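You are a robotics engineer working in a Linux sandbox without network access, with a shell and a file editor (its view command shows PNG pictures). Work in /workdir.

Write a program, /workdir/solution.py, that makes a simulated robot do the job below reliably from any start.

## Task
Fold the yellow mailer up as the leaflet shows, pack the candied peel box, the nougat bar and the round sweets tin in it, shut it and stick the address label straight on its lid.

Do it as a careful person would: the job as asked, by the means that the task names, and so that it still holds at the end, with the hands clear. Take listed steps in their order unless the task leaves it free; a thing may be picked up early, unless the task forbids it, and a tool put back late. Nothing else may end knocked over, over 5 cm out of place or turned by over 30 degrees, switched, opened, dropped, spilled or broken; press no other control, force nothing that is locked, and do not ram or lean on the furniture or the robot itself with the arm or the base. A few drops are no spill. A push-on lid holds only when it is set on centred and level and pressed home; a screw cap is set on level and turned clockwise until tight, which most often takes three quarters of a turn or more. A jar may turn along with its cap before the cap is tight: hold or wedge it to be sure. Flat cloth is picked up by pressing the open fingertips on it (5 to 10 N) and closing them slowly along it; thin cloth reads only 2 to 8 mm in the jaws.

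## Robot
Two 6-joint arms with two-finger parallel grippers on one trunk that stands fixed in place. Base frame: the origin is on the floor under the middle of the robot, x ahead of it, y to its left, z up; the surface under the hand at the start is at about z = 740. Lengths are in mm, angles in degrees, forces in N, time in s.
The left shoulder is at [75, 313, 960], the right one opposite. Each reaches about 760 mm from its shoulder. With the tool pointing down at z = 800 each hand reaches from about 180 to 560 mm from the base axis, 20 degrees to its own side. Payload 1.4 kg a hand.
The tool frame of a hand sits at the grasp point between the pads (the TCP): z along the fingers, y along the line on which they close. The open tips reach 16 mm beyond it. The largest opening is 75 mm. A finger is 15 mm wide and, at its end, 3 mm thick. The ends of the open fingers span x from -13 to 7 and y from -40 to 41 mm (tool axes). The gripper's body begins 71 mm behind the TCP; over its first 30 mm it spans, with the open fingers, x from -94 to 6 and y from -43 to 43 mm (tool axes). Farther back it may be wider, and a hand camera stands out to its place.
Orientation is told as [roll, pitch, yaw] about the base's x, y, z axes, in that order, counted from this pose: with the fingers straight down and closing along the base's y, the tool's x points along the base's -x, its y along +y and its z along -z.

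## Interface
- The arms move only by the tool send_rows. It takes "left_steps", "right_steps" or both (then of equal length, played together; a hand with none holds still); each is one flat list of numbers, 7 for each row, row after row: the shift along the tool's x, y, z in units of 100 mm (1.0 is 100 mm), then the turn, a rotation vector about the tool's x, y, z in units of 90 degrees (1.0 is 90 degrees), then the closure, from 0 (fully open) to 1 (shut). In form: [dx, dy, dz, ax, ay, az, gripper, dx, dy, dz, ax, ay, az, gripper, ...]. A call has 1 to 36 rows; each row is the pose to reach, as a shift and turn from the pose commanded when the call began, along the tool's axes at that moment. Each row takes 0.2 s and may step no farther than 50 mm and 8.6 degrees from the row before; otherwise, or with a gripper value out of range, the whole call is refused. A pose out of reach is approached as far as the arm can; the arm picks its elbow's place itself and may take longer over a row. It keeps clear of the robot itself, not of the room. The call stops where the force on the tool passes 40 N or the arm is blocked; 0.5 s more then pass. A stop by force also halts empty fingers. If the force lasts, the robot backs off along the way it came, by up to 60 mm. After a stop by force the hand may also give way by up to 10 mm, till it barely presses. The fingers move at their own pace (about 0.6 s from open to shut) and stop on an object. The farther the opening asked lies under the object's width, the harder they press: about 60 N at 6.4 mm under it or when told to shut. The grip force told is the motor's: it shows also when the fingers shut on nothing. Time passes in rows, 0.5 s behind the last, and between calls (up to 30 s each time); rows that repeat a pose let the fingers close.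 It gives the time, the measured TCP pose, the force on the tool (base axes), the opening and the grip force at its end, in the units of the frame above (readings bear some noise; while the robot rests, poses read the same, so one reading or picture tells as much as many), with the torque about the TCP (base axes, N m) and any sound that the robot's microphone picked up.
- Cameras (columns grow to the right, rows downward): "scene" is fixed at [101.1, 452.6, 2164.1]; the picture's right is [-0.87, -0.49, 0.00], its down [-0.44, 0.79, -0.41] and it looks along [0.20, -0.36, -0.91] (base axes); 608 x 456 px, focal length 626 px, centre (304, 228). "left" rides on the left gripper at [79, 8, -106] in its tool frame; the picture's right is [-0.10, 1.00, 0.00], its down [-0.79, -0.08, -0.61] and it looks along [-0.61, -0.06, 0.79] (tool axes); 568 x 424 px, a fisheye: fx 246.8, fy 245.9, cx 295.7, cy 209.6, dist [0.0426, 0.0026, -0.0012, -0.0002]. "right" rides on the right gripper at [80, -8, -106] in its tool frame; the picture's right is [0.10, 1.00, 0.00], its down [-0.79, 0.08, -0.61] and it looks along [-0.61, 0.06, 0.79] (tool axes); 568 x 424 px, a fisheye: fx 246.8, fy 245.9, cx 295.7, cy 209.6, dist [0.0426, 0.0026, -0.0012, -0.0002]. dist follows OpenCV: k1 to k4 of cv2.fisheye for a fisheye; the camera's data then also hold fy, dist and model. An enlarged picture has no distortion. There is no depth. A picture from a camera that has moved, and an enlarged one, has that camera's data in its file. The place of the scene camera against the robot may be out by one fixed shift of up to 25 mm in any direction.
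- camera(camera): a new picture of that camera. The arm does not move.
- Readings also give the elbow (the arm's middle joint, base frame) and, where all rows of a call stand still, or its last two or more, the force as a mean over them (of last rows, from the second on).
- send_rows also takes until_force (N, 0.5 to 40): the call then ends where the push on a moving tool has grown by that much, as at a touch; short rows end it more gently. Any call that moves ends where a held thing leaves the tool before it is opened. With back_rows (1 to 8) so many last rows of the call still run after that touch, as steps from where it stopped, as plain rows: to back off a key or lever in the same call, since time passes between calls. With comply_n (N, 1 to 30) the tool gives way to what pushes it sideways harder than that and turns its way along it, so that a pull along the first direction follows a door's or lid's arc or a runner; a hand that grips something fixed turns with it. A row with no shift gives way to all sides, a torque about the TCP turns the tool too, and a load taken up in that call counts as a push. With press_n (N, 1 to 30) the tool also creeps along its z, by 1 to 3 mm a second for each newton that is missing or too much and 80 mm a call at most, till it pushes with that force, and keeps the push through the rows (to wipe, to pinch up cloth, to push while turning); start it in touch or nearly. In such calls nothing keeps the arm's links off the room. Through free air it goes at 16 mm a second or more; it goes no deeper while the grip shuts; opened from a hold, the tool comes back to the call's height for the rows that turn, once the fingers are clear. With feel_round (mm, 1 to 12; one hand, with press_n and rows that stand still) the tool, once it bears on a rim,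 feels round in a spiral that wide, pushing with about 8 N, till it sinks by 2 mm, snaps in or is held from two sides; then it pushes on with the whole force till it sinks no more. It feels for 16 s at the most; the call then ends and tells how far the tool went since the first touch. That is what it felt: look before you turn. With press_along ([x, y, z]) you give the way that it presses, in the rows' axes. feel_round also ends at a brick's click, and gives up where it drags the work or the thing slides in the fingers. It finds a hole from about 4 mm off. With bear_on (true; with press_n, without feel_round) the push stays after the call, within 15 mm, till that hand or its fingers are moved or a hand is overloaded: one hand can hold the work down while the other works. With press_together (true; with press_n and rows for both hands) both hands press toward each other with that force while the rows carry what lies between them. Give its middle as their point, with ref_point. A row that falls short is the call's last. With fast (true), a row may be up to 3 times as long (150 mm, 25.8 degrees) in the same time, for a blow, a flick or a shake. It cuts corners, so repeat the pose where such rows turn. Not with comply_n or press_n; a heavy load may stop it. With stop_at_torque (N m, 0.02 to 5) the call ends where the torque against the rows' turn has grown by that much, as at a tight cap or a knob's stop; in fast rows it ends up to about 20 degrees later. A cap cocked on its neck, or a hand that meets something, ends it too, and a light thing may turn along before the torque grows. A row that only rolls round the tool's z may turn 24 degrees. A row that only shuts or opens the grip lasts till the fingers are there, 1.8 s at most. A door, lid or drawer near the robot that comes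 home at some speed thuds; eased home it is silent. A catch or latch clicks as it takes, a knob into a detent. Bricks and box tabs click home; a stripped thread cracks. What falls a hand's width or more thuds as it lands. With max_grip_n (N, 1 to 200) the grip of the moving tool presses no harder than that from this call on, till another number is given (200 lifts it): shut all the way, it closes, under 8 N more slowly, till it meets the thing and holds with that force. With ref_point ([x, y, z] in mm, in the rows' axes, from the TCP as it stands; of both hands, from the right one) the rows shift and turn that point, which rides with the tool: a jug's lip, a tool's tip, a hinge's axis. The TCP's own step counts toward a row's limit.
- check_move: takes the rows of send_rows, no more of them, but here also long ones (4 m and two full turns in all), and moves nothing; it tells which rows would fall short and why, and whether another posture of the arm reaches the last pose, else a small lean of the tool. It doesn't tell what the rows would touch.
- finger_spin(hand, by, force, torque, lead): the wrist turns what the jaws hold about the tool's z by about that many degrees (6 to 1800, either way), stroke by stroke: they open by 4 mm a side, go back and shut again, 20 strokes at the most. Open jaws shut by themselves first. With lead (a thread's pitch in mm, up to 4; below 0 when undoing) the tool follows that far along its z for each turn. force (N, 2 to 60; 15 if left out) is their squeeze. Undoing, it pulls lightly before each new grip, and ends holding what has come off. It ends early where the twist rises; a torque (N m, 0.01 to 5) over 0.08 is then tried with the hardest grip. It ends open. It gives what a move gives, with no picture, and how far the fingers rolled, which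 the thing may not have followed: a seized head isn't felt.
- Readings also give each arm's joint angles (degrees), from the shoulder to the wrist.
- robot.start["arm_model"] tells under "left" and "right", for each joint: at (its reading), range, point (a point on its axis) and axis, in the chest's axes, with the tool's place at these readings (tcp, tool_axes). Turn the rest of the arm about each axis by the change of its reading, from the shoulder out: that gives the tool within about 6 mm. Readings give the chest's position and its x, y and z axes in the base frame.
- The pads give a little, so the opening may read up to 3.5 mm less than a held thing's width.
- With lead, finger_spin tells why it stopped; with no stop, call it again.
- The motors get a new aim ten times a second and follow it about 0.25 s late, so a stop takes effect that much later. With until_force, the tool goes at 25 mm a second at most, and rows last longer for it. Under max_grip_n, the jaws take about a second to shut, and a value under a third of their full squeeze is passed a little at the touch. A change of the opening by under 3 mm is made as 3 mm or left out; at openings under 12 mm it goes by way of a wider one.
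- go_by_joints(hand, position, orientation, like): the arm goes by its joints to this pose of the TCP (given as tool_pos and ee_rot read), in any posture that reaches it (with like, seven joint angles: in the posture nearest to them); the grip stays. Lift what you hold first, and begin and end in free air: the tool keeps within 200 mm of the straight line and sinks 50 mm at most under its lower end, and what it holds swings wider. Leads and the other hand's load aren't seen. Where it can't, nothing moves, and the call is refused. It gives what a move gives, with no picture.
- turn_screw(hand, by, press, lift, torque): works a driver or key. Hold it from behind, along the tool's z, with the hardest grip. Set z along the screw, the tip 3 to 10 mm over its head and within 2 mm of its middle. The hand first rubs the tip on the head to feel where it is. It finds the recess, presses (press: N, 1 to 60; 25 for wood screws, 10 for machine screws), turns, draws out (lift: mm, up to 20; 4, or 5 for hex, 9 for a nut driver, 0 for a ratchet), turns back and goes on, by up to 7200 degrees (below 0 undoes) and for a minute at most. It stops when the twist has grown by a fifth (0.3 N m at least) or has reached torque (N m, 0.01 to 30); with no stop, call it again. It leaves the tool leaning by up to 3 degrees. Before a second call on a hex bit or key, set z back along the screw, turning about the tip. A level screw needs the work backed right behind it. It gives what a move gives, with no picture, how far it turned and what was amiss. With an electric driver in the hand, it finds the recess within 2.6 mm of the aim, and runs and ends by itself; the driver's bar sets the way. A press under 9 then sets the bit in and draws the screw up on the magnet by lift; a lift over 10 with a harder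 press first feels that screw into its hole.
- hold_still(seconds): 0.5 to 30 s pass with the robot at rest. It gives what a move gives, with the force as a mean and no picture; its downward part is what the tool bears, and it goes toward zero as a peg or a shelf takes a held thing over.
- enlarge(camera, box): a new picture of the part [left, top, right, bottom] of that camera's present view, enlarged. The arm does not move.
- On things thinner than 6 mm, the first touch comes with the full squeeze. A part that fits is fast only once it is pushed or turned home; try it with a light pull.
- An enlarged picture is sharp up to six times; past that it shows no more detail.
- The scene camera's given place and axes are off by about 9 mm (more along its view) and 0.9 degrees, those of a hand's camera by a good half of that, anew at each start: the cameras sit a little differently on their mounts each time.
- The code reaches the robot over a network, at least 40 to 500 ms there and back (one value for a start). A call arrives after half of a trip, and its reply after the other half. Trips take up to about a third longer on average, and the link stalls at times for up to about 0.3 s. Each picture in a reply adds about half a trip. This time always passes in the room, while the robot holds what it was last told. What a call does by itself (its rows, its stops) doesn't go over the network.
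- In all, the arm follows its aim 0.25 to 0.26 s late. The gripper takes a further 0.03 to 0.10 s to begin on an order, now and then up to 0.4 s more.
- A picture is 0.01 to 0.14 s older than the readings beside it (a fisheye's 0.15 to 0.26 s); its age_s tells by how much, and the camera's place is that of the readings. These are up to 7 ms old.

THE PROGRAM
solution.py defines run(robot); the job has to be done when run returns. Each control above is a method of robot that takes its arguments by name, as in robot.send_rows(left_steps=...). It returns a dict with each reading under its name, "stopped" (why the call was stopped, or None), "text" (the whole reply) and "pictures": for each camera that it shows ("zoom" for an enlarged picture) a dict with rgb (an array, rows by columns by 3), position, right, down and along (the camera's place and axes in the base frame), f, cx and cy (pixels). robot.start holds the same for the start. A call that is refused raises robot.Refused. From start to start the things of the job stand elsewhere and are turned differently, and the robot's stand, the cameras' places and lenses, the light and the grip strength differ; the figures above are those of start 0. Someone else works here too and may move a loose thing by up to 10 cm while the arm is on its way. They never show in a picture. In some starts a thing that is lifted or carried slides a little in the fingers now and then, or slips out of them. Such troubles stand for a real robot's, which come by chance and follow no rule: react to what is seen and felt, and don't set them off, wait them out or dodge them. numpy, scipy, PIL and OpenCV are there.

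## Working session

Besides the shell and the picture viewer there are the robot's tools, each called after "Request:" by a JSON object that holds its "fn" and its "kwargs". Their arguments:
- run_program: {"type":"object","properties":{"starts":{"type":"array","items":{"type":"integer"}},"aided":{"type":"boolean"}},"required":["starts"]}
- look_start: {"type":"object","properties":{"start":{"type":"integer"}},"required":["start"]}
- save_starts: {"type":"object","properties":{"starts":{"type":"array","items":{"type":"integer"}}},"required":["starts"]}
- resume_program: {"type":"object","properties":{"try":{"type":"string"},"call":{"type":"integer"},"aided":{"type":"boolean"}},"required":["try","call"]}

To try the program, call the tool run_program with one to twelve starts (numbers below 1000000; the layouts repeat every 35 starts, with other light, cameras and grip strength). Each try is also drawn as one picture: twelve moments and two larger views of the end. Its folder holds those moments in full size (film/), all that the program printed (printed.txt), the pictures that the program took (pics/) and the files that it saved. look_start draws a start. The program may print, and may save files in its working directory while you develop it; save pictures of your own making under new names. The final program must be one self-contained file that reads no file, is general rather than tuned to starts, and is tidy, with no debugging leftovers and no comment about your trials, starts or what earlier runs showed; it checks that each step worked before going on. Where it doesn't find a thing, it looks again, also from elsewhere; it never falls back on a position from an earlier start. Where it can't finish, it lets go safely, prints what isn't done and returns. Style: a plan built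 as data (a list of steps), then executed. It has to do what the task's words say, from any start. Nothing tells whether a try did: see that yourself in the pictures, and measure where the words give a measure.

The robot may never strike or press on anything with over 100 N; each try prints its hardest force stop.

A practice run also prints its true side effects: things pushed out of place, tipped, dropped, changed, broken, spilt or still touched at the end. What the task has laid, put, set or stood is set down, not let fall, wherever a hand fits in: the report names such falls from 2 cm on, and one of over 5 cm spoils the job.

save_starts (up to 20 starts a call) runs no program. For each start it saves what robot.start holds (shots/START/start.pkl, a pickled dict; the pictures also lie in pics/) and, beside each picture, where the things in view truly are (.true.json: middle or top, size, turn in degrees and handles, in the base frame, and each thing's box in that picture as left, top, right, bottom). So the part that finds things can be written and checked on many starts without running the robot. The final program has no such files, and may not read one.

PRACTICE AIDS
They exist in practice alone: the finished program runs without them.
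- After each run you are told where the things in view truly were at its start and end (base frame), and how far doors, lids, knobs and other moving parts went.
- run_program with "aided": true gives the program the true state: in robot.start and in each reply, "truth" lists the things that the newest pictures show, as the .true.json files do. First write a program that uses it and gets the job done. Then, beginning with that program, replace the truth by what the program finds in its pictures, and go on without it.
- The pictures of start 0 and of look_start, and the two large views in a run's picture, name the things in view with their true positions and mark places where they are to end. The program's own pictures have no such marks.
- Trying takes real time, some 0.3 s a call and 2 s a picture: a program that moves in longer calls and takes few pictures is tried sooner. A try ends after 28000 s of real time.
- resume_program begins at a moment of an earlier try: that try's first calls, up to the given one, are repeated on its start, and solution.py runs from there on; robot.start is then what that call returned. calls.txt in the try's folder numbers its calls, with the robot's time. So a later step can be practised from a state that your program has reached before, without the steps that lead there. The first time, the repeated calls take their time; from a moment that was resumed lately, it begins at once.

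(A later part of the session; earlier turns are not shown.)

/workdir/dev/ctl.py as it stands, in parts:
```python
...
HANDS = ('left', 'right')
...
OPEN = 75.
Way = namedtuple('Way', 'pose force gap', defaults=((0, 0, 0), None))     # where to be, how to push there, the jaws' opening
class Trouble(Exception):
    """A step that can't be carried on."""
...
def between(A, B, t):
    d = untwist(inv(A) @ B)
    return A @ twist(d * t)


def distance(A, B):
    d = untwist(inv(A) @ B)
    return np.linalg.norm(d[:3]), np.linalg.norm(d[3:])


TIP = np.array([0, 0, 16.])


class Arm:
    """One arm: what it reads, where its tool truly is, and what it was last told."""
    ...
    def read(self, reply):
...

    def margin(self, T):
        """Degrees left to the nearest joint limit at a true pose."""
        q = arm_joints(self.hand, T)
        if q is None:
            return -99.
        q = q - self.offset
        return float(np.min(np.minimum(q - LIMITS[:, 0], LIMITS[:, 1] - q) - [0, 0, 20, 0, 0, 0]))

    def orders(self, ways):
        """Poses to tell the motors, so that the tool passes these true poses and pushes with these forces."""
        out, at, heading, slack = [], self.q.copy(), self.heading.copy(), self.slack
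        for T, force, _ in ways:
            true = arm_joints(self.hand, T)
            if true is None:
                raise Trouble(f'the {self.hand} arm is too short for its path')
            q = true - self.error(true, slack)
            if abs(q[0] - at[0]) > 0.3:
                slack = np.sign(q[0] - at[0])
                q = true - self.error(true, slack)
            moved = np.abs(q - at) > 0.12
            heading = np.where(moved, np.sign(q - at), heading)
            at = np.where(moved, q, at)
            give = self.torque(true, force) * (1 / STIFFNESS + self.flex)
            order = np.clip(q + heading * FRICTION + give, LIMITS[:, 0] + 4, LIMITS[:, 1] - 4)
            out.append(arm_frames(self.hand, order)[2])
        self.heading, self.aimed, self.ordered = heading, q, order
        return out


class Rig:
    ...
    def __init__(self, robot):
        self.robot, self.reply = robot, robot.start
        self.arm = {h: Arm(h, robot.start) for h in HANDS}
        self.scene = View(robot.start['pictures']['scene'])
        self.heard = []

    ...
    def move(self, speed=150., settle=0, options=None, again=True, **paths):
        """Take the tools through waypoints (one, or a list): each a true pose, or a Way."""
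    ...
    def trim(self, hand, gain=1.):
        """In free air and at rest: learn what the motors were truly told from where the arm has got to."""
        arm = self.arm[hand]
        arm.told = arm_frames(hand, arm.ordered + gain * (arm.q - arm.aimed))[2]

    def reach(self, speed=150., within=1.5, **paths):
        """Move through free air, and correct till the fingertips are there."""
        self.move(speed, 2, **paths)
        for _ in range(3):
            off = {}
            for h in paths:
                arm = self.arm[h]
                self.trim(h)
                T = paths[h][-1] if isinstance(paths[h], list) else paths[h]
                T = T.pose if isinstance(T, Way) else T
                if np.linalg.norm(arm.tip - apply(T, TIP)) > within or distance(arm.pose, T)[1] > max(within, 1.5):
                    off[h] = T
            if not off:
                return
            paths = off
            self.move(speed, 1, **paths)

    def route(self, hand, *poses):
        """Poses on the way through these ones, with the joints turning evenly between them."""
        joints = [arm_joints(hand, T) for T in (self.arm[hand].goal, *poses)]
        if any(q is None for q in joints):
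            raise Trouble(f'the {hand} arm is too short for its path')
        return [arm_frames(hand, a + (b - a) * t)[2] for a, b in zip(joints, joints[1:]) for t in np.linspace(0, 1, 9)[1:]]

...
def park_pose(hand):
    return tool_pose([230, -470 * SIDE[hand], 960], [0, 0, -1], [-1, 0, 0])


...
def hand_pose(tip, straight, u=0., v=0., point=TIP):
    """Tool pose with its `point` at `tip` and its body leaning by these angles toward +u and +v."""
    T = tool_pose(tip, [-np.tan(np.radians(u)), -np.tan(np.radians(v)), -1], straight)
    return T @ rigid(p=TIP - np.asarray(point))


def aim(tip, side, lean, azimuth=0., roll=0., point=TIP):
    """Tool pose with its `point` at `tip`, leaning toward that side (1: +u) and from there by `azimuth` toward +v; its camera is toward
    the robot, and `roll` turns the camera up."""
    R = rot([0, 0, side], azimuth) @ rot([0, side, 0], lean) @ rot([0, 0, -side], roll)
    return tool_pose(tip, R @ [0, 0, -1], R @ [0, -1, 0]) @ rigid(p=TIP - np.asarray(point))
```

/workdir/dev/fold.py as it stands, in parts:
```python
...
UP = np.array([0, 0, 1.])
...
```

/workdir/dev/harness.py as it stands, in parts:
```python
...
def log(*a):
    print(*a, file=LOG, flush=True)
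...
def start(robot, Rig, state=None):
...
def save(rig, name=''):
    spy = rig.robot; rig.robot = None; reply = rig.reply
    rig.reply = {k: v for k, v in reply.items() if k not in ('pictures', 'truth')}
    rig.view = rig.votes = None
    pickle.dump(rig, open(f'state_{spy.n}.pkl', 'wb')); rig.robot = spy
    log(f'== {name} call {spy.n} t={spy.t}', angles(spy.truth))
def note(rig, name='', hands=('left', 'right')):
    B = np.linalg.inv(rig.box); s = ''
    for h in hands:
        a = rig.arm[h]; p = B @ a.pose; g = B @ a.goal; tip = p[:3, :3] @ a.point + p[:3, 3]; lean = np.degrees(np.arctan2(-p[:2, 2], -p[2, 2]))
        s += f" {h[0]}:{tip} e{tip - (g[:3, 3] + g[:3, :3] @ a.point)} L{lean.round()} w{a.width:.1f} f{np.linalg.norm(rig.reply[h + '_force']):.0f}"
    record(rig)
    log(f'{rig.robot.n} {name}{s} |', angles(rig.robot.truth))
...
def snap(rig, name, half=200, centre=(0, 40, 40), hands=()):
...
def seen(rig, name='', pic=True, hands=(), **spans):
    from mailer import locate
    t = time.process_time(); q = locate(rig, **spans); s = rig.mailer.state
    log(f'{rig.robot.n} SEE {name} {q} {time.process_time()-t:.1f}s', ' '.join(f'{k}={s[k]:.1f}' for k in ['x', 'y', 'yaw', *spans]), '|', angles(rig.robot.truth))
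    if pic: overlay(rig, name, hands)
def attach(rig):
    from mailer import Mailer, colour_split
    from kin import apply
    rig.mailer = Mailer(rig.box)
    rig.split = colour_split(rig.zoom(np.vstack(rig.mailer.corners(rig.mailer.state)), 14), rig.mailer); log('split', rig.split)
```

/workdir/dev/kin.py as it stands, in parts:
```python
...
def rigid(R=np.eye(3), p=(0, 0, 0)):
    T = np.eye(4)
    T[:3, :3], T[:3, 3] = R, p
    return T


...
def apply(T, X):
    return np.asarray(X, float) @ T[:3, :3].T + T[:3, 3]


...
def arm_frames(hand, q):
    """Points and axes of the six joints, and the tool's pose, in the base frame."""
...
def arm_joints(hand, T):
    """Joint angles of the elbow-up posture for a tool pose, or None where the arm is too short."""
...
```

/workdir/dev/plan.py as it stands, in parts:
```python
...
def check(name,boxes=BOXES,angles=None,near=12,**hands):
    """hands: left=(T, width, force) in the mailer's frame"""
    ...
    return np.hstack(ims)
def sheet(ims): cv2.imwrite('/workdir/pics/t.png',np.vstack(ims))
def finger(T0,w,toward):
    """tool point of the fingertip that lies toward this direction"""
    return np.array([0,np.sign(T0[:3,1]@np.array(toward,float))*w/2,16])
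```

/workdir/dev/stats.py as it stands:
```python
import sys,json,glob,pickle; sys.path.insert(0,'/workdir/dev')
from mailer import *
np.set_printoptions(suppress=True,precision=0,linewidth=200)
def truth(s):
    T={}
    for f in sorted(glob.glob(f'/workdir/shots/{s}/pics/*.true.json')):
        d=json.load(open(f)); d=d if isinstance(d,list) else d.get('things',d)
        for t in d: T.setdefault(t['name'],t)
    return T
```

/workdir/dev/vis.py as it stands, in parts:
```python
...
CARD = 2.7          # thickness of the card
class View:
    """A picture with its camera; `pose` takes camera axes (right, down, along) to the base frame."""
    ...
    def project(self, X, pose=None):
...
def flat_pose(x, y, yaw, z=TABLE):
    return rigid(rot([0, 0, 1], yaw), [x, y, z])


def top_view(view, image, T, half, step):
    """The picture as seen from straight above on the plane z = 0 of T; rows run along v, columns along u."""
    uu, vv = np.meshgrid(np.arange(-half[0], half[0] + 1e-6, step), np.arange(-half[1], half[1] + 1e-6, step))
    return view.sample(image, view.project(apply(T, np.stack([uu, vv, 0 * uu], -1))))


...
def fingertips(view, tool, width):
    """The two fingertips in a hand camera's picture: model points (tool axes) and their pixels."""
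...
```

```bash
cd /workdir; cat > /tmp/c1.py <<'E'
import sys; sys.path.insert(0,'/workdir/dev')
from plan import *
from fold import UP
BX=[(402,-80),(402,30),(402,135)]
def peelpose(pivot,out,straight,lean):
    out=np.array([*out,0.]); inner=np.array([0,-(OPEN/2+1.2)*np.sign(np.cross(-UP,straight)@out),16])
    return hand_pose([*pivot,CARD],straight,*(-lean*out[:2]),inner)
for lean in (0,45,60):
    check(f'lI {lean}',BX,{'lI':lean},left=(peelpose((-168.5,0),(-1,0),(0,-1,0),lean),70,(0,0,-16)))
    check(f'rI {lean}',BX,{'rI':lean},right=(peelpose((168.5,0),(1,0),(0,-1,0),lean),70,(0,0,-16)))
    check(f'F {lean}',BX,{'F':lean},right=(peelpose((40,-56),(0,-1),(1,0,0),lean),70,(0,0,-16)))
    check(f'F left {lean}',BX,{'F':lean},left=(peelpose((-40,-56),(0,-1),(-1,0,0),lean),70,(0,0,-16)))
    check(f'B {lean}',BX,{'B':lean,'F':25},right=(peelpose((108,52),(0,1),(1,0,0),lean),70,(0,0,-22)))
    check(f'B left {lean}',BX,{'B':lean,'F':25},left=(peelpose((-108,52),(0,1),(-1,0,0),lean),70,(0,0,-22)))
ST=[(423,-44,-100),(364,-58,-70),(444,-46,-58),(312,138,-106),(369,-47,-120),(357,28,-124),(339,13,-68),(340,60,-68),(402,135,-90),(402,-80,-90)]
for t in (1,-1):
    check(f'shift {t}',[b for b in ST if (-90-b[2])*t>=0],right=(hand_pose([150,-t*64,0],[1,0,0]),0,(0,0,-4)),left=(hand_pose([-150,t*64,0],[-1,0,0]),0,(0,0,-4)))
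E
python3 /tmp/c1.py
```

```text
lI 0: deckl=140@0 ml=46@0 q3l=-102@2 | l low=3,27 lO:7(16) lT:1(16) lI:-0(16)
rI 0: deckr=140@0 mr=41@2 q3r=-103@0 | r low=3,27 rO:7(16) rT:1(16) rI:-0(16)
F 0: deckr=88@0 mr=28@2 q3r=-118@0 | r low=3,27 F:-0(16)
F left 0: deckl=88@0 ml=27@2 q3l=-128@2 | l low=3,27 F:-0(16)
B 0: deckr=99@2 mr=-99@2 q3r=-76@0 | r low=3,27 B:11(7) rbe:-0(16) rW:6(13) rO:-0(16)
B left 0: deckl=99@0 ml=-99@0 q3l=-83@2 | l low=3,27 B:11(7) lbe:-0(16) lW:6(13) lO:-0(16)
lI 45: deckl=99@0 ml=-99@0 q3l=-94@2 | l low=4,17 lO:5(10) lT:1(16) lI:-1(16)
rI 45: deckr=99@2 mr=-99@2 q3r=-85@0 | r low=4,17 rO:5(10) rT:1(16) rI:-1(16)
F 45: deckr=99@1 mr=-99@1 q3r=-59@0 | r low=4,17 F:-1(16)
F left 45: deckl=99@0 ml=-99@0 q3l=-71@2 | l low=4,17 F:-1(16)
B 45: deckr=119@0 mr=22@0 q3r=-133@0 | r low=4,17 rbe:1(16) rW:5(16) rO:1(16)
B left 45: deckl=116@2 ml=16@2 q3l=-139@2 | l low=4,17 lbe:1(16) lW:5(16) lO:1(16)
lI 60: deckl=99@0 ml=-99@0 q3l=-82@2 | l low=4,12 lO:4(10) lT:1(16) lI:-1(16)
rI 60: deckr=99@1 mr=-99@1 q3r=-69@0 | r low=4,12 rO:4(10) rT:1(16) rI:-1(16)
F 60: mr=-99@0 | r low=4,12 F:-0(16)
F left 60: deckl=99@0 ml=-99@0 q3l=-40@2 | l low=4,12 F:-0(16)
B 60: deckr=60@0 mr=13@0 q3r=-142@0 | r low=4,12 rbe:1(16) rW:5(16) rO:1(16)
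B left 60: deckl=56@2 ml=7@2 q3l=-148@2 | l low=4,12 lbe:1(16) lW:5(16) lO:1(16)
shift 1: arms=118@4 cmd=114@3 deckl=187@1 deckr=0@3 ml=22@3 mr=22@2 q3l=-113@1 q3r=-133@2 | r low=0,12 | l low=0,12
shift -1: arms=118@0 cmd=115@1 deckl=20@2 deckr=194@4 ml=14@3 mr=3@1 q3l=-141@3 q3r=-91@5 | r low=0,12 | l low=0,12
```

```bash
cd /workdir; cat > /tmp/c2.py <<'E'
import sys; sys.path.insert(0,'/workdir/dev')
from stats import *
ims=[]
for s in range(20):
    st=pickle.load(open(f'/workdir/shots/{s}/start.pkl','rb')); v=View(st['pictures']['scene'])
    im=top_view(v,v.rgb,flat_pose(450,50,-90),(600,400),3)[::-1].copy()
    for x in (200,250,300): cv2.line(im,(0,int((850-x)/3)),(25,int((850-x)/3)),(0,255,255),1); cv2.line(im,(375,int((850-x)/3)),(400,int((850-x)/3)),(0,255,255),1); cv2.line(im,(190,int((850-x)/3)),(210,int((850-x)/3)),(0,255,255),1)
    cv2.putText(im,str(s),(5,18),0,.6,(255,0,0),2); ims.append(im[:,:,::-1])
cv2.imwrite('/workdir/pics/t.png',np.vstack([np.hstack(ims[i:i+4]) for i in range(0,20,4)]))
E
python3 /tmp/c2.py
```

```text
(no output)
```

View /workdir/pics/t.png

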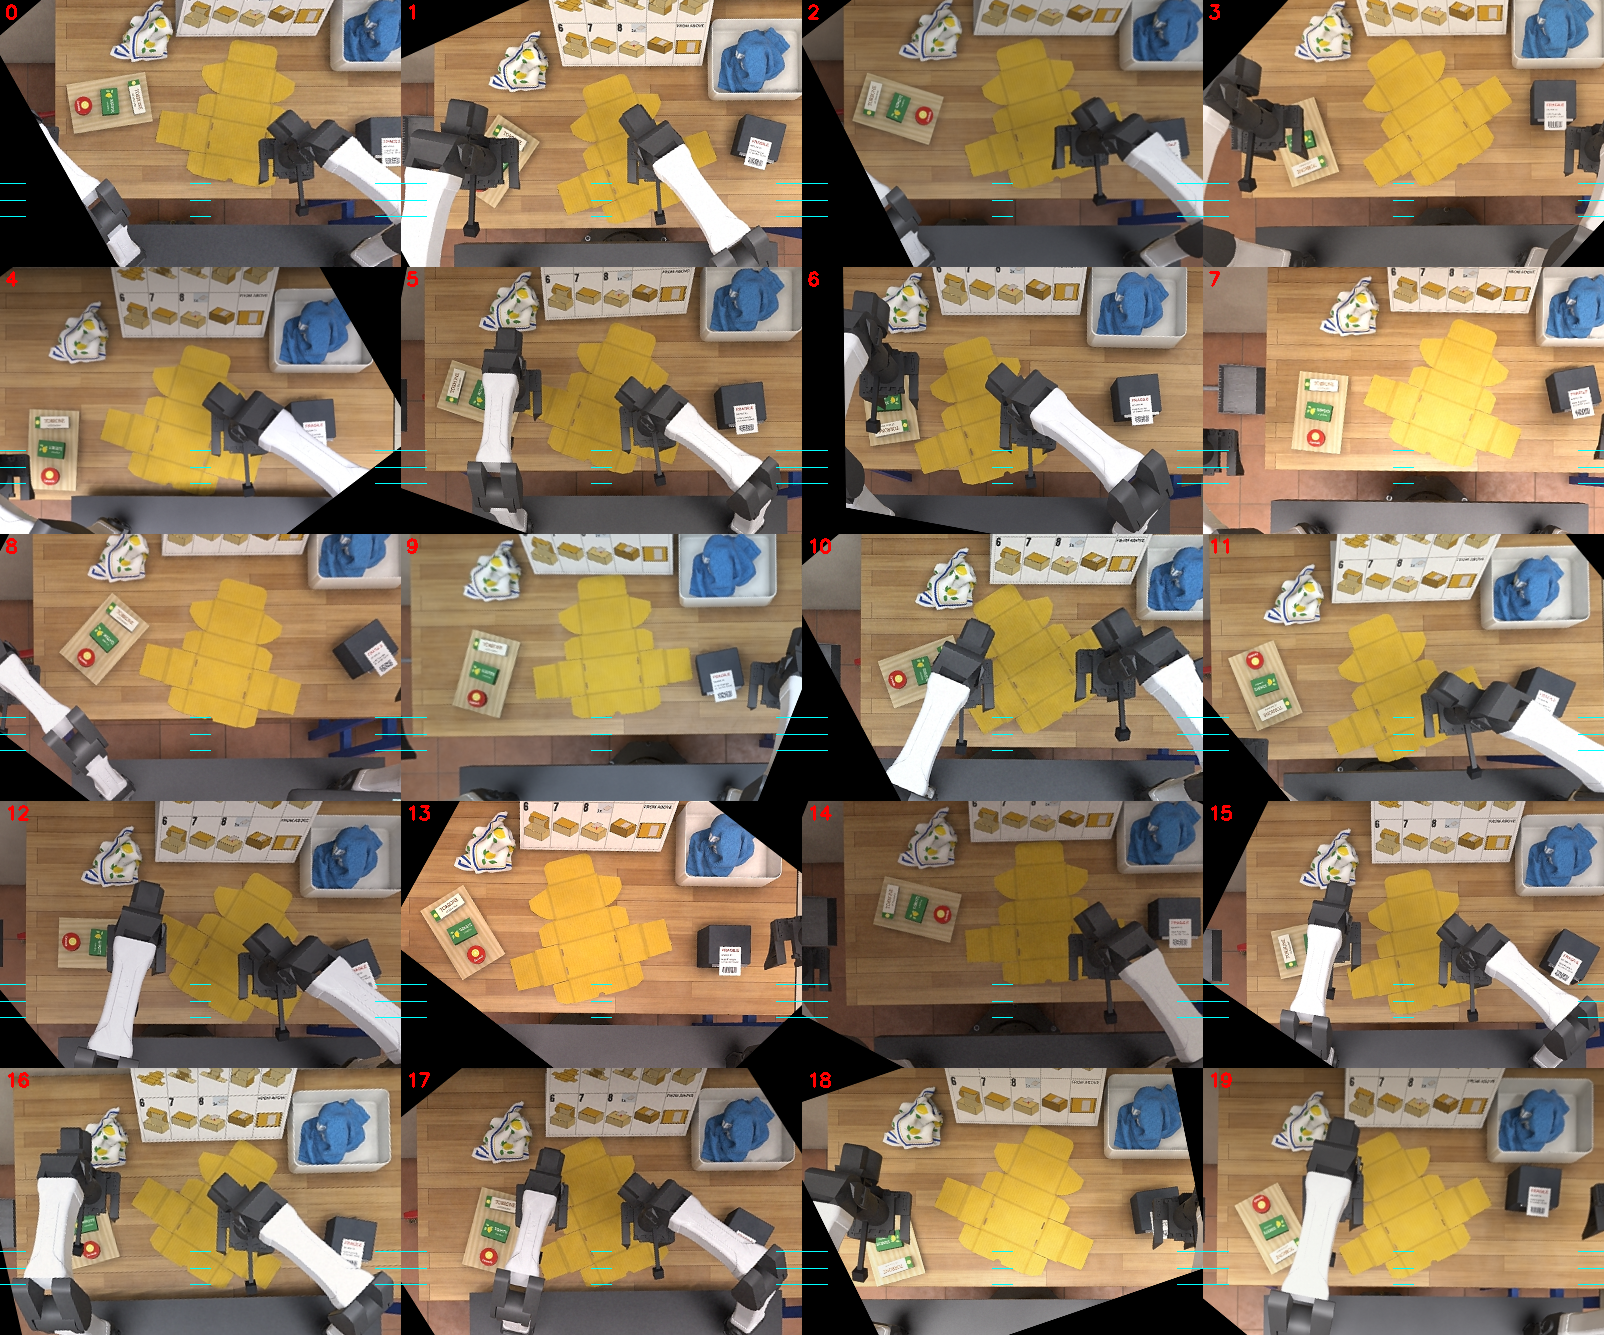

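```bash
cd /workdir; cat > /tmp/c3.py <<'E'
import sys; sys.path.insert(0,'/workdir/dev')
from stats import *
ims=[]
for s in (17,16,14,4,10,9):
    st=pickle.load(open(f'/workdir/shots/{s}/start.pkl','rb')); v=View(st['pictures']['scene'])
    t=truth(s)['yellow mailer']; T=flat_pose(*t['centre'][:2],t['yaw'])
    c=v.project(apply(T,[0,300,0])).astype(int); im=np.pad(v.rgb,((150,150),(150,150),(0,0)))[c[1]+40:c[1]+240,c[0]+40:c[0]+260]
    ims.append(cv2.resize(im[:,:,::-1],None,fx=2.4,fy=2.4,interpolation=cv2.INTER_CUBIC))
cv2.imwrite('/workdir/pics/t.png',np.vstack([np.hstack(ims[:3]),np.hstack(ims[3:])]))
E
python3 /tmp/c3.py; ls runs/007*/pics | head -40
```

```text
000_left.json
000_left.png
000_right.json
000_right.png
000_scene.json
000_scene.png
002_scene.json
002_scene.png
003_zoom.json
003_zoom.png
006_left.json
006_left.png
007_zoom.json
007_zoom.png
010_left.json
010_left.png
011_zoom.json
011_zoom.png
013_left.json
013_left.png
014_zoom.json
014_zoom.png
018_left.json
018_left.png
020_left.json
020_left.png
025_right.json
025_right.png
026_zoom.json
026_zoom.png
028_right.json
028_right.png
029_zoom.json
029_zoom.png
032_right.json
032_right.png
034_zoom.json
034_zoom.png
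036_right.json
036_right.png
```

View /workdir/pics/t.png

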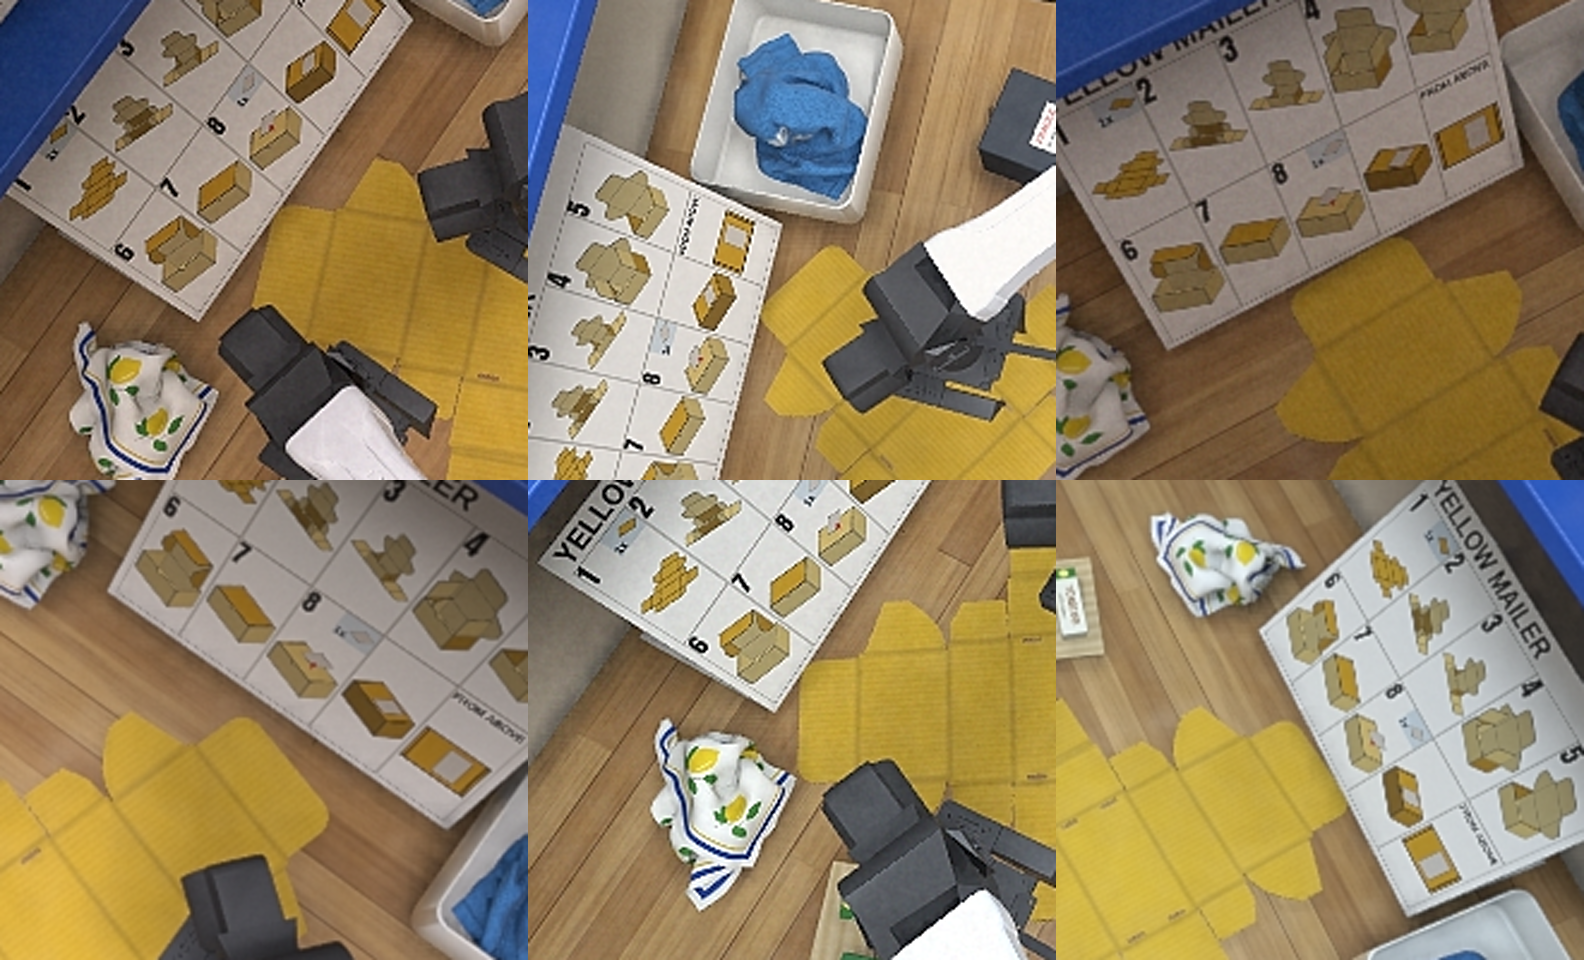

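```bash
cd /workdir
cat > /tmp/c1.py <<'E'
import sys; sys.path.insert(0,'/workdir/dev')
from plan import *
from fold import UP
BX=[(345,-80),(345,30),(345,100),(311,135),(325,0)]
def peelpose(pivot,out,straight,lean):
    out=np.array([*out,0.]); inner=np.array([0,-(OPEN/2+1.2)*np.sign(np.cross(-UP,straight)@out),16])
    return hand_pose([*pivot,CARD],straight,*(-lean*out[:2]),inner)
for lean in (0,45,58):
    check(f'lI {lean}',BX,None,left=(peelpose((-168.5,0),(-1,0),(0,-1,0),lean),70,(0,0,-16)))
    check(f'rI {lean}',BX,None,right=(peelpose((168.5,0),(1,0),(0,-1,0),lean),70,(0,0,-16)))
    check(f'F {lean}',BX,None,right=(peelpose((45,-56),(0,-1),(1,0,0),lean),70,(0,0,-16)))
    check(f'F left {lean}',BX,None,left=(peelpose((-45,-56),(0,-1),(-1,0,0),lean),70,(0,0,-16)))
    check(f'B {lean}',BX,None,right=(peelpose((108,52),(0,1),(1,0,0),lean),70,(0,0,-22)))
    check(f'B left {lean}',BX,None,left=(peelpose((-108,52),(0,1),(-1,0,0),lean),70,(0,0,-22)))
H=(aim([-155,0,2],-1,28),0,(0,0,-24))
cs=lambda a:(np.cos(np.radians(a)),np.sin(np.radians(a)))
for th in (15,30,50,70,90,110,130,150,165):
    c,s=cs(th)
    if th<=90: T=aim([38,54+178*c+7*s,178*s-44*c-31*s*s*1.0+0],1,50,-8*0)
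    else:
        r=np.interp(th,[90,130],[145,115]); T=aim([38,54+r*c+7*s,r*s+3],1,np.interp(th,[100,160],[50,35]),0,np.interp(th,[110,160],[0,50]))
    check(f'B{th} {apply(T,TIP)}',BX,{'B':th,'F':15,'lI':20,'rI':20},left=H,right=(T,0))
for th in (10,30,60,90,120,150,168):
    c,s=cs(th); g=np.interp(th,[110,150],[36,6])
    v,z=(-54-72.3*c,72.3*s-11) if th<=60 else (-54-58*c*(th>=90)-np.interp(th,[60,90],[36,0])-3*s*(th>=90),np.interp(th,[60,90,120,150,168],[51,56,52,32,15]))
    T=hand_pose([-35,v,max(z,3)],[1,0,0],28,np.interp(th,[20,90],[0,-12]),[0,0,16]); T=T@rigid(p=-finger(T,g,(0,-1,0))+TIP)
    check(f'F{th} {v:.0f},{z:.0f}',BX,{'B':85,'F':th,'lI':20,'rI':20},left=H,right=(T,g))
E
python3 /tmp/c1.py
```

```text
lI 0: deckl=49@3 ml=27@3 q3l=-128@3 | l low=3,27
rI 0: deckr=49@3 mr=34@4 q3r=-121@4 | r low=3,27
F 0: deckr=14@3 mr=25@0 q3r=-130@0 | r low=3,27
F left 0: deckl=14@3 ml=9@3 q3l=-146@3 | l low=3,27
B 0: deckr=181@3 mr=27@3 q3r=-96@0 | r low=3,27
B left 0: deckl=181@3 ml=31@0 q3l=-112@3 | l low=3,27
lI 45: deckl=49@3 ml=0@0 q3l=-119@3 | l low=4,17
rI 45: deckr=49@3 mr=-10@3 q3r=-102@0 | r low=4,17
F 45: deckr=76@4 mr=-99@2 q3r=-83@0 | r low=4,17
F left 45: deckl=64@3 ml=-99@0 q3l=-103@3 | l low=4,17
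B 45: deckr=56@3 mr=10@0 q3r=-145@0 | r low=4,17
B left 45: deckl=44@3 ml=-4@3 q3l=-159@3 | l low=4,17
lI 58: deckl=49@3 ml=-29@0 q3l=-110@3 | l low=4,13
rI 58: deckr=63@4 mr=-99@2 q3r=-91@0 | r low=4,13
F 58: deckr=81@4 mr=-99@1 q3r=-65@0 | r low=4,13
F left 58: deckl=70@3 ml=-99@0 q3l=-88@3 | l low=4,13
B 58: deckr=14@4 mr=3@0 q3r=-152@0 | r low=4,13
B left 58: deckl=0@3 ml=-11@3 q3l=-166@3 | l low=4,13
B15 [ 38.  227.7   1.5]: arms=99@0 cmd=99@0 deckl=49@3 deckr=99@0 ml=29@4 mr=-99@0 q3l=-126@4 q3r=-28@4 | l low=1,11 lO:-1(16) lT:2(13) lI:7(10) | r low=-0,6 lid:-1(-38) tuck:-1(-35) rW:3(-41)
B30 [ 38.  211.7  43.1]: arms=99@1 cmd=99@1 deckl=49@3 deckr=99@1 ml=29@4 mr=-99@1 q3l=-126@4 q3r=-46@4 | l low=1,11 lO:-1(16) lT:2(13) lI:7(10) | r low=41,47 lid:-1(-35) tuck:-1(-44) rW:4(-41)
B50 [ 38.  173.8  89.9]: arms=203@0 cmd=217@3 deckl=49@3 deckr=223@3 ml=29@4 mr=20@2 q3l=-126@4 q3r=-67@4 | l low=1,11 lO:-1(16) lT:2(13) lI:7(10) | r low=88,94 lid:-0(-35) tuck:-1(-41) rW:4(-41)
B70 [ 38.  121.5 124.8]: arms=194@0 cmd=215@3 deckl=49@3 deckr=173@3 ml=29@4 mr=38@0 q3l=-126@4 q3r=-87@4 | l low=1,11 lO:-1(16) lT:2(13) lI:7(10) | r low=123,129 lid:-0(-38) tuck:-1(-35) rW:2(-38)
B90 [ 38.  61. 147.]: arms=198@1 cmd=222@3 deckl=49@3 deckr=122@3 ml=29@4 mr=38@0 q3l=-126@4 q3r=-105@4 | l low=1,11 lO:-1(16) lT:2(13) lI:7(10) | r low=145,151 lid:-1(-20) tuck:-1(-60) rW:-1(-26)
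B110 [ 38.   16.1 125.2]: arms=193@0 cmd=220@3 deckl=49@3 deckr=74@3 ml=29@4 mr=37@4 q3l=-126@4 q3r=-118@4 | l low=1,11 lO:-1(16) lT:2(13) lI:7(10) | r low=124,130 lid:-1(16) rW:6(-23)
B130 [ 38.  -14.6  91.1]: arms=188@0 cmd=212@2 deckl=49@3 deckr=48@3 ml=29@4 mr=27@4 q3l=-126@4 q3r=-128@4 | l low=1,11 lO:-1(16) lT:2(13) lI:7(10) | r low=88,93 lid:-1(16) rW:7(-60)
B150 [ 38.  -42.1  60.5]: arms=192@0 cmd=208@2 deckl=49@3 deckr=35@3 ml=29@4 mr=18@4 q3l=-126@4 q3r=-137@4 | l low=1,11 lO:-1(16) lT:2(13) lI:7(10) | r low=57,61 lid:-0(16)
B165 [ 38.  -55.3  32.8]: arms=196@3 cmd=209@2 deckl=49@3 deckr=19@3 ml=29@4 mr=13@3 q3l=-126@4 q3r=-141@4 | l low=1,11 lO:-1(16) lT:2(13) lI:7(10) | r low=29,33 lid:-1(16) rW:8(-8)
F10 -125,2: arms=90@0 cmd=111@1 deckl=49@3 deckr=0@3 ml=29@4 mr=14@0 q3l=-126@4 q3r=-141@0 | l low=1,11 lO:-1(16) lT:2(13) lI:7(10) | r low=0,27 F:-1(10)
F30 -117,25: arms=94@3 cmd=119@4 deckl=49@3 deckr=4@3 ml=29@4 mr=15@0 q3l=-126@4 q3r=-140@0 | l low=1,11 lO:-1(16) lT:2(13) lI:7(10) | r low=22,49 F:-1(1)
F60 -90,52: arms=99@1 cmd=132@2 deckl=49@3 deckr=21@3 ml=29@4 mr=18@0 q3l=-126@4 q3r=-137@0 | l low=1,11 lO:-1(16) lT:2(13) lI:7(10) | r low=49,74 F:-0(1)
F90 -57,56: arms=96@1 cmd=123@2 deckl=49@3 deckr=45@3 ml=29@4 mr=20@0 q3l=-126@4 q3r=-135@0 | l low=1,11 lO:-1(16) lT:2(13) lI:7(10) | r low=53,78 F:1(16)
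F120 -28,52: arms=91@0 cmd=119@2 deckl=49@3 deckr=71@3 ml=29@4 mr=25@0 q3l=-126@4 q3r=-130@0 | l low=1,11 lO:-1(16) lT:2(13) lI:7(10) | r low=49,71 F:-1(16)
F150 -5,32: arms=79@0 cmd=111@3 deckl=49@3 deckr=78@3 ml=29@4 mr=26@0 q3l=-126@4 q3r=-129@0 | l low=1,11 lO:-1(16) lT:2(13) lI:7(10) | r low=29,46 F:-1(16)
F168 2,15: arms=71@0 cmd=102@3 deckl=49@3 deckr=86@3 ml=29@4 mr=26@0 q3l=-126@4 q3r=-129@0 | l low=1,11 lO:-1(16) lT:2(13) lI:7(10) | r low=12,29 F:-1(16)
```

```bash
cd /workdir; python3 - <<'E'
s=open('dev/ctl.py').read()
old=s[s.index("    def margin(self, T):"):s.index("    def orders(self")]
new='''    def margin(self, T):
        """What is left at a true pose to the nearest joint limit (degrees) or to the robot's deck (mm)."""
        q = arm_joints(self.hand, T)
        if q is None:
            return -99.
        parts = np.vstack([apply(T, BULK[:, :3]), arm_frames(self.hand, q)[0][3]])
        deck = np.linalg.norm(np.maximum(np.abs(parts - DECK[0]) - DECK[1], 0), axis=1) - np.r_[BULK[:, 3], 45]
        q = q - self.offset
        return float(min(*(np.minimum(q - LIMITS[:, 0], LIMITS[:, 1] - q) - [0, 0, 16, 0, 0, 0]), *deck))

'''
s=s.replace(old,new).replace("TIP = np.array([0, 0, 16.])\n","""TIP = np.array([0, 0, 16.])
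BULK = np.array([(87, 0, -117, 26), (-44, 0, -166, 55), (-44, 0, -110, 32), *[(x, y, -64, 10) for x in (-90, 0) for y in (-55, 55)]])   # balls round a hand
DECK = np.array([(40, 0, 872), (120, 410, 22)])       # its middle and half its size
""")
old=s[s.index("    def reach(self"):s.index("    def route(self")]
new='''    def reach(self, speed=150., within=1.5, **paths):
        """Move through free air, and correct till the fingertips are there."""
        self.move(speed, 2, **paths)
        paths = {h: self.arm[h].goal for h in paths}
        for _ in range(3):
            misses = {h: np.linalg.norm(self.arm[h].tip - apply(T, TIP)) for h, T in paths.items()}
            if max(misses.values()) > max(within, 25):
                raise Trouble('a hand met something in its way')
            for h in paths:
                self.trim(h)
            paths = {h: T for h, T in paths.items() if misses[h] > within or distance(self.arm[h].pose, T)[1] > max(within, 1.5)}
            if not paths:
                return
            self.move(speed, 1, **paths)

'''
s=s.replace(old,new)
open('dev/ctl.py','w').write(s)
E
cat > dev/fold.py <<'E'
from mailer import *
from harness import note, log, snap, seen, save

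HAND = {1: 'right', -1: 'left'}
UP = np.array([0, 0, 1.])


def placed(rig, ways):
    """Waypoints given in the mailer's frame, in the base frame."""
    ways = [w if isinstance(w, Way) else Way(w) for w in ways]
    return [w._replace(pose=rig.box @ w.pose, force=rig.box[:3, :3] @ np.array(w.force, float)) for w in ways]


def go(rig, side, ways, speed=70, settle=0, **options):
    rig.move(speed, settle, options, **{HAND[side]: placed(rig, ways)})


def raised(T, height):
    return rigid(p=[0, 0, height]) @ T


def fly(rig, side, pose, gap, height=60, within=1.5):
    """Go through free air to a pose in the mailer's frame, coming down from `height` above it."""
    hand = HAND[side]
    T = rig.box @ pose
    rig.move(220, **{hand: [Way(P, gap=gap) for P in rig.route(hand, raised(T, height))]})
    rig.reach(110, within, **{hand: T})


def leave(rig, side, height=70, out=30):
    arm = rig.arm[HAND[side]]
    rig.move(120, **{arm.hand: [arm.goal, rigid(p=rig.box[:3, 0] * side * out + UP * height) @ arm.goal]})


def park(rig, *sides):
    rig.move(250, **{HAND[side]: rig.route(HAND[side], park_pose(HAND[side])) for side in sides})


def room(rig, side, poses):
    return min(rig.arm[HAND[side]].margin(rig.box @ T) for T in poses)


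def hold(rig, side, u, v, gap, force=22, lean=35, back=0):
    """Press the card on the table with both fingertips."""
    arm = rig.arm[HAND[side]]
    arm.point = np.array([6, 0, 16.])
    at = lambda z: hand_pose([u, v, z], [side, 0, 0], side * lean, back, arm.point)
    fly(rig, side, at(22), gap, within=2.5)
    go(rig, side, [at(1), Way(at(1), -force * UP)], 30)


def hold_flap(rig, side, v=0, force=24):
    """Press the flat side wall on the table, clear of all that the front and back walls sweep."""
    rig.arm[HAND[side]].point = TIP
    at = lambda z: aim([side * 155, v, z], side, 28)
    fly(rig, side, at(28), 0, within=2.5)
    go(rig, side, [at(3), Way(at(3), -force * UP)], 30)


def shift(rig, x, y, yaw, ends, span=143.5, squeeze=3.):
    """Slide the blank to this pose between the fingertips of both hands, each at the front (-1) or back (1) edge of a side wall."""
    target = flat_pose(x, y, yaw)
    at = lambda side, off, z: hand_pose([side * (span + off), ends[side] * (57.5 + off), z], [side, 0, 0])
    push = lambda side: np.array([-side * squeeze, -ends[side] * 1.5, -4])
    for hand in HANDS:
        rig.arm[hand].point = TIP
    rig.move(220, **{hand: [Way(P, gap=0) for P in rig.route(hand, rig.box @ at(side, 7, 90))] for side, hand in HAND.items()})
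    rig.reach(110, 2.5, **{hand: rig.box @ at(side, 7, 18) for side, hand in HAND.items()})
    rig.move(28, 1, **{hand: placed(rig, [at(side, 7, 0), Way(at(side, 7, 0), -4 * UP), Way(at(side, 0, 0), push(side))]) for side, hand in HAND.items()})
    note(rig, 'pressed')
    paths = {hand: [] for hand in HANDS}
    for t in (0.05, 0.25, 0.5, 0.75, 1):
        T = between(rig.box, target, t)
        for side, hand in HAND.items():
            way = apply(target, at(side, 0, 0)[:3, 3]) - apply(rig.box, at(side, 0, 0)[:3, 3])
            paths[hand].append(Way(T @ at(side, 0, 0), T[:3, :3] @ push(side) + 1.3 * way / max(np.linalg.norm(way), 8)))
    rig.move(45, 2, **paths)
    rig.mailer.state.update(x=x, y=y, yaw=yaw)
    rig.box = target
    note(rig, 'shifted')
    rig.move(90, **{hand: placed(rig, [at(side, 5, 1), at(side, 12, 40), raised(at(side, 12, 100), 0)]) for side, hand in HAND.items()})


def peel(rig, sides, pivot, out, straight, squeeze, weight, top=55):
    """Raise a flat flap: one fingertip holds the card at the crease, the other finger's pad takes the flap's edge along.
    The places are given for the right hand; of `sides`, the hand does it that can lean farthest."""
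    def pose(side, lean, z=CARD):
        way, edge = np.array([side * out[0], out[1], 0.]), np.array([side * straight[0], straight[1], 0.])
        inner = np.array([0, -(OPEN / 2 + 1.2) * np.sign(np.cross(-UP, edge) @ way), 16])
        return hand_pose([side * pivot[0], pivot[1], z], edge, *(-lean * way[:2]), inner), inner, way
    top, _, side = max((lean, min(room(rig, s, [pose(s, -2)[0], pose(s, lean)[0]]), 99), s) for s in sides for lean in range(20, top + 1, 5)
                       if lean == 20 or room(rig, s, [pose(s, -2)[0], pose(s, lean)[0]]) > 7)
    arm, at = rig.arm[HAND[side]], lambda lean, z=CARD: pose(side, lean, z)[0]
    _, inner, way = pose(side, 0)
    push = -weight * UP - 2 * way
    arm.point = inner * [1, 0.4, 1]
    fly(rig, side, at(-2, 22), OPEN, within=1.)
    go(rig, side, [Way(at(-2), -2 * UP), Way(at(-2), -0.7 * weight * UP)], 30, 1)
    note(rig, 'down', [arm.hand])
    go(rig, side, [Way(at(-2), push, 0)], 30, 4, max_grip_n=squeeze)
    arm.point = inner
    note(rig, 'shut', [arm.hand])
    if arm.width > 58:
        go(rig, side, [Way(at(lean), push) for lean in np.linspace(0, top, 6)], 45, 2)
    held = arm.width > 58
    note(rig, f'top {top}', [arm.hand])
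    rig.move(40, 1, {'max_grip_n': 200}, **{arm.hand: Way(arm.goal, arm.force, OPEN)})
    leave(rig, side, 60, 0)
    park(rig, side)
    return held


def polar(angle, r):
    return r * np.cos(np.radians(angle)), r * np.sin(np.radians(angle))


def back_wall_pose(side, angle):
    """The shut fingers behind the lid: at first under its far corner, and once it is upright with their tips on its face."""
    along = np.interp(angle, [15, 50, 90, 130], [178, 164, 146, 118])
    behind = np.interp(angle, [15, 50, 90, 130], [40, 31, 7, 6])
    (a, b), (c, d) = polar(angle, along), polar(angle - 90, behind)
    return aim([side * np.interp(angle, [15, 35], [50, 38]), 54 + a + c + np.interp(angle, [15, 75], [10, 0]), b + d + 1.4], side,
               np.interp(angle, [15, 35, 100, 160], [42, 50, 50, 35]), np.interp(angle, [30, 75], [-30, 0]), np.interp(angle, [110, 160], [0, 50]))


def fold_back_wall(rig, side, top):
    arm = rig.arm[HAND[side]]
    arm.point = TIP
    at = lambda u, z: aim([side * u, 243, z], side, 40, -30)
    fly(rig, side, at(86, 9), 0, 110, 2.5)
    go(rig, side, [at(60, 8)], 50); note(rig, 'under', [arm.hand])
    for a in (20, 35, 50, 70, 90, 110, 130, top):
        go(rig, side, [back_wall_pose(side, b) for b in (a - 10, a) if b > 15], 90, 1); note(rig, f'B{a}')
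        if a in (50, 90, top): snap(rig, f'B{a}', 260)
    back = [back_wall_pose(side, a) for a in np.linspace(top, 100, 5)]
    go(rig, side, back + [aim([side * 60, 85, 150], side, 50), aim([side * 175, 100, 170], side, 50)], 110); note(rig, 'off')


def front_wall_way(side, angle):
    """The outer finger's pad on the front wall's edge, and from upright on its tip on the wall's face."""
    v, z = np.array([np.interp(angle, [8, 20, 40, 60, 90, 120, 150, 170], row) for row in
                     ([-126, -122, -110, -90, -57, -27, -5, 2], [2.5, 13, 35, 51, 56, 52, 32, 12])])
    gap = np.interp(angle, [110, 150], [36, 14])
    return Way(hand_pose([-side * 35, v, z], [side, 0, 0], side * 28, np.interp(angle, [0, 90], [-18, -12]), [6, side * gap / 2, 16]), gap=gap)


def fold_front_wall(rig, side, top, start):
    arm = rig.arm[HAND[side]]
    arm.point = np.array([6, side * 18, 16.])
    first = front_wall_way(side, start)
    fly(rig, side, rigid(p=[0, -14, 0]) @ raised(first.pose, max(6 - apply(first.pose, arm.point)[2], 0)), first.gap, 70, 2)
    note(rig, 'beside', [arm.hand])
    for a in (start, 40, 60, 90, 120, 150, top):
        go(rig, side, [front_wall_way(side, a)._replace(force=(0, *polar(90 - a, 2.5)) if a > 45 else (0, 2, 1.5))], 60, 1); note(rig, f'F{a}')
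        if a in (90, top): snap(rig, f'F{a}', 260)
    go(rig, side, [front_wall_way(side, a) for a in (150, 120, 90)] + [rigid(p=[0, -25, 30]) @ front_wall_way(side, 90).pose], 90); note(rig, 'off')
    leave(rig, side, 50, 60)
E
cat > /tmp/c1.py <<'E'
import sys; sys.path.insert(0,'/workdir/dev')
from plan import *
from fold import *
BX=[(340,-80),(340,30),(340,100),(311,135),(325,0)]
H=(aim([155,0,2],1,28),0,(0,0,-24))
for u in (86,60): check('entry',BX,{'B':15},left=(aim([-u,243,8],-1,40,-30),0))
for th in (20,35,50,70,90,110,130,158):
    T=back_wall_pose(-1,th); check(f'B{th} {apply(T,TIP)}',BX,{'B':th,'F':15},left=(T,0))
check('off',BX,{'B':88},left=(aim([-175,100,170],-1,50),0),right=H)
BX=[(400,-80),(400,30),(400,135)]
for th in (12,40,60,90,120,150,168):
    w=front_wall_way(-1,th); check(f'F{th}',BX,{'B':85,'F':th},left=(w.pose,w.gap),right=H)
E
python3 /tmp/c1.py | sed 's/q3[lr]=[-0-9@]* //g'
```

```text
entry: deckl=242@0 ml=44@0 | l low=7,14 lW:8(-50)
entry: deckl=233@0 ml=39@0 | l low=7,14 lid:1(-29) tuck:-1(-26) lW:-1(-50)
B20 [-47.  241.8  25.2]: deckl=240@0 ml=44@0 | l low=24,31 lid:-1(-35) tuck:-1(-32) lW:-1(-50)
B35 [-38.  219.9  70.4]: deckl=223@3 ml=44@3 | l low=69,75 lid:-1(-35) tuck:-1(-29) lW:-1(-44)
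B50 [-38.  187.3 107.1]: deckl=207@3 ml=40@3 | l low=105,111 lid:1(-35) tuck:-1(-29) lW:3(-60)
B70 [-38.  125.7 140.6]: deckl=175@3 ml=36@3 | l low=139,145 lid:2(-29) tuck:-1(-29) lW:4(-26)
B90 [-38.   61.  147.4]: deckl=122@3 ml=37@3 | l low=146,152 lid:-1(-17) tuck:-1(-60) lW:-1(-26)
B110 [-38.   15.  127.7]: deckl=74@3 ml=39@3 | l low=126,132 lid:-1(16) lW:6(-23)
B130 [-38.  -17.3  95.6]: deckl=50@3 ml=28@3 | l low=93,97 lid:-0(16) lW:8(-60)
B158 [-38.  -53.2  51.2]: deckl=32@3 ml=14@3 | l low=48,51 lid:2(16)
off: arms=337@0 cmd=361@0 deckl=167@3 deckr=49@3 ml=1@3 mr=33@4 | l low=168,174 | r low=1,11 rO:-1(16) rT:2(13) rI:7(10)
F12: arms=112@0 cmd=133@0 deckl=43@1 deckr=138@0 ml=7@2 mr=53@0 | l low=5,29 F:2(10) | r low=1,11 rO:-1(16) rT:2(13) rI:7(10)
F40: arms=110@0 cmd=137@0 deckl=70@0 deckr=138@0 ml=13@2 mr=53@0 | l low=34,58 F:3(4) | r low=1,11 rO:-1(16) rT:2(13) rI:7(10)
F60: arms=103@2 cmd=130@0 deckl=95@0 deckr=138@0 ml=19@2 mr=53@0 | l low=50,75 F:2(7) | r low=1,11 rO:-1(16) rT:2(13) rI:7(10)
F90: arms=94@2 cmd=116@0 deckl=132@0 deckr=138@0 ml=29@2 mr=53@0 | l low=56,80 F:1(16) | r low=1,11 rO:-1(16) rT:2(13) rI:7(10)
F120: arms=88@0 cmd=112@0 deckl=160@0 deckr=138@0 ml=34@2 mr=53@0 | l low=52,74 F:0(16) | r low=1,11 rO:-1(16) rT:2(13) rI:7(10)
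F150: arms=76@0 cmd=114@0 deckl=170@0 deckr=138@0 ml=36@2 mr=53@0 | l low=32,51 F:-1(13) | r low=1,11 rO:-1(16) rT:2(13) rI:7(10)
F168: arms=67@0 cmd=103@0 deckl=169@1 deckr=138@0 ml=37@2 mr=53@0 | l low=14,33 F:-1(16) | r low=1,11 rO:-1(16) rT:2(13) rI:7(10)
```

```bash
cd /workdir; sed -i 's/np.interp(angle, \[15, 75\], \[10, 0\])/np.interp(angle, [15, 75], [17, 0])/; s/aim(\[side \* u, 243, z\]/aim([side * u, 251, z]/' dev/fold.py
cat > solution.py <<'E'
import sys; sys.path.insert(0,'/workdir/dev')
from fold import *
from harness import *
def run(robot):
    rig=start(robot,Rig,('007',35))
    try:
        attach(rig); st=rig.mailer.state
        shift(rig,340,-45,-90,{1:1,-1:-1}); park(rig,1,-1); seen(rig,'shifted'); save(rig)
        peel(rig,[-1],(168.5,0),(1,0),(0,-1),8,16); st.update(lI=18); seen(rig,'lI',lI=15,pic=False)
        peel(rig,[1],(168.5,0),(1,0),(0,-1),8,16); st.update(rI=18); seen(rig,'rI',rI=15,pic=False)
        peel(rig,[1,-1],(45,-56),(0,-1),(1,0),11,18); st.update(F=15); seen(rig,'F',F=15,pic=False)
        peel(rig,[1,-1],(108,52),(0,1),(1,0),15,24); st.update(B=15,base=7); seen(rig,'B',B=12,base=10); save(rig)
        hold_flap(rig,1); st.update(base=0); note(rig,'held')
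        fold_back_wall(rig,-1,158); leave(rig,1); park(rig,1,-1); st.update(B=80); seen(rig,'B',B=25,lid=10); save(rig)
    except Exception:
        log(traceback.format_exc())
E
```

```text
(no output)
```

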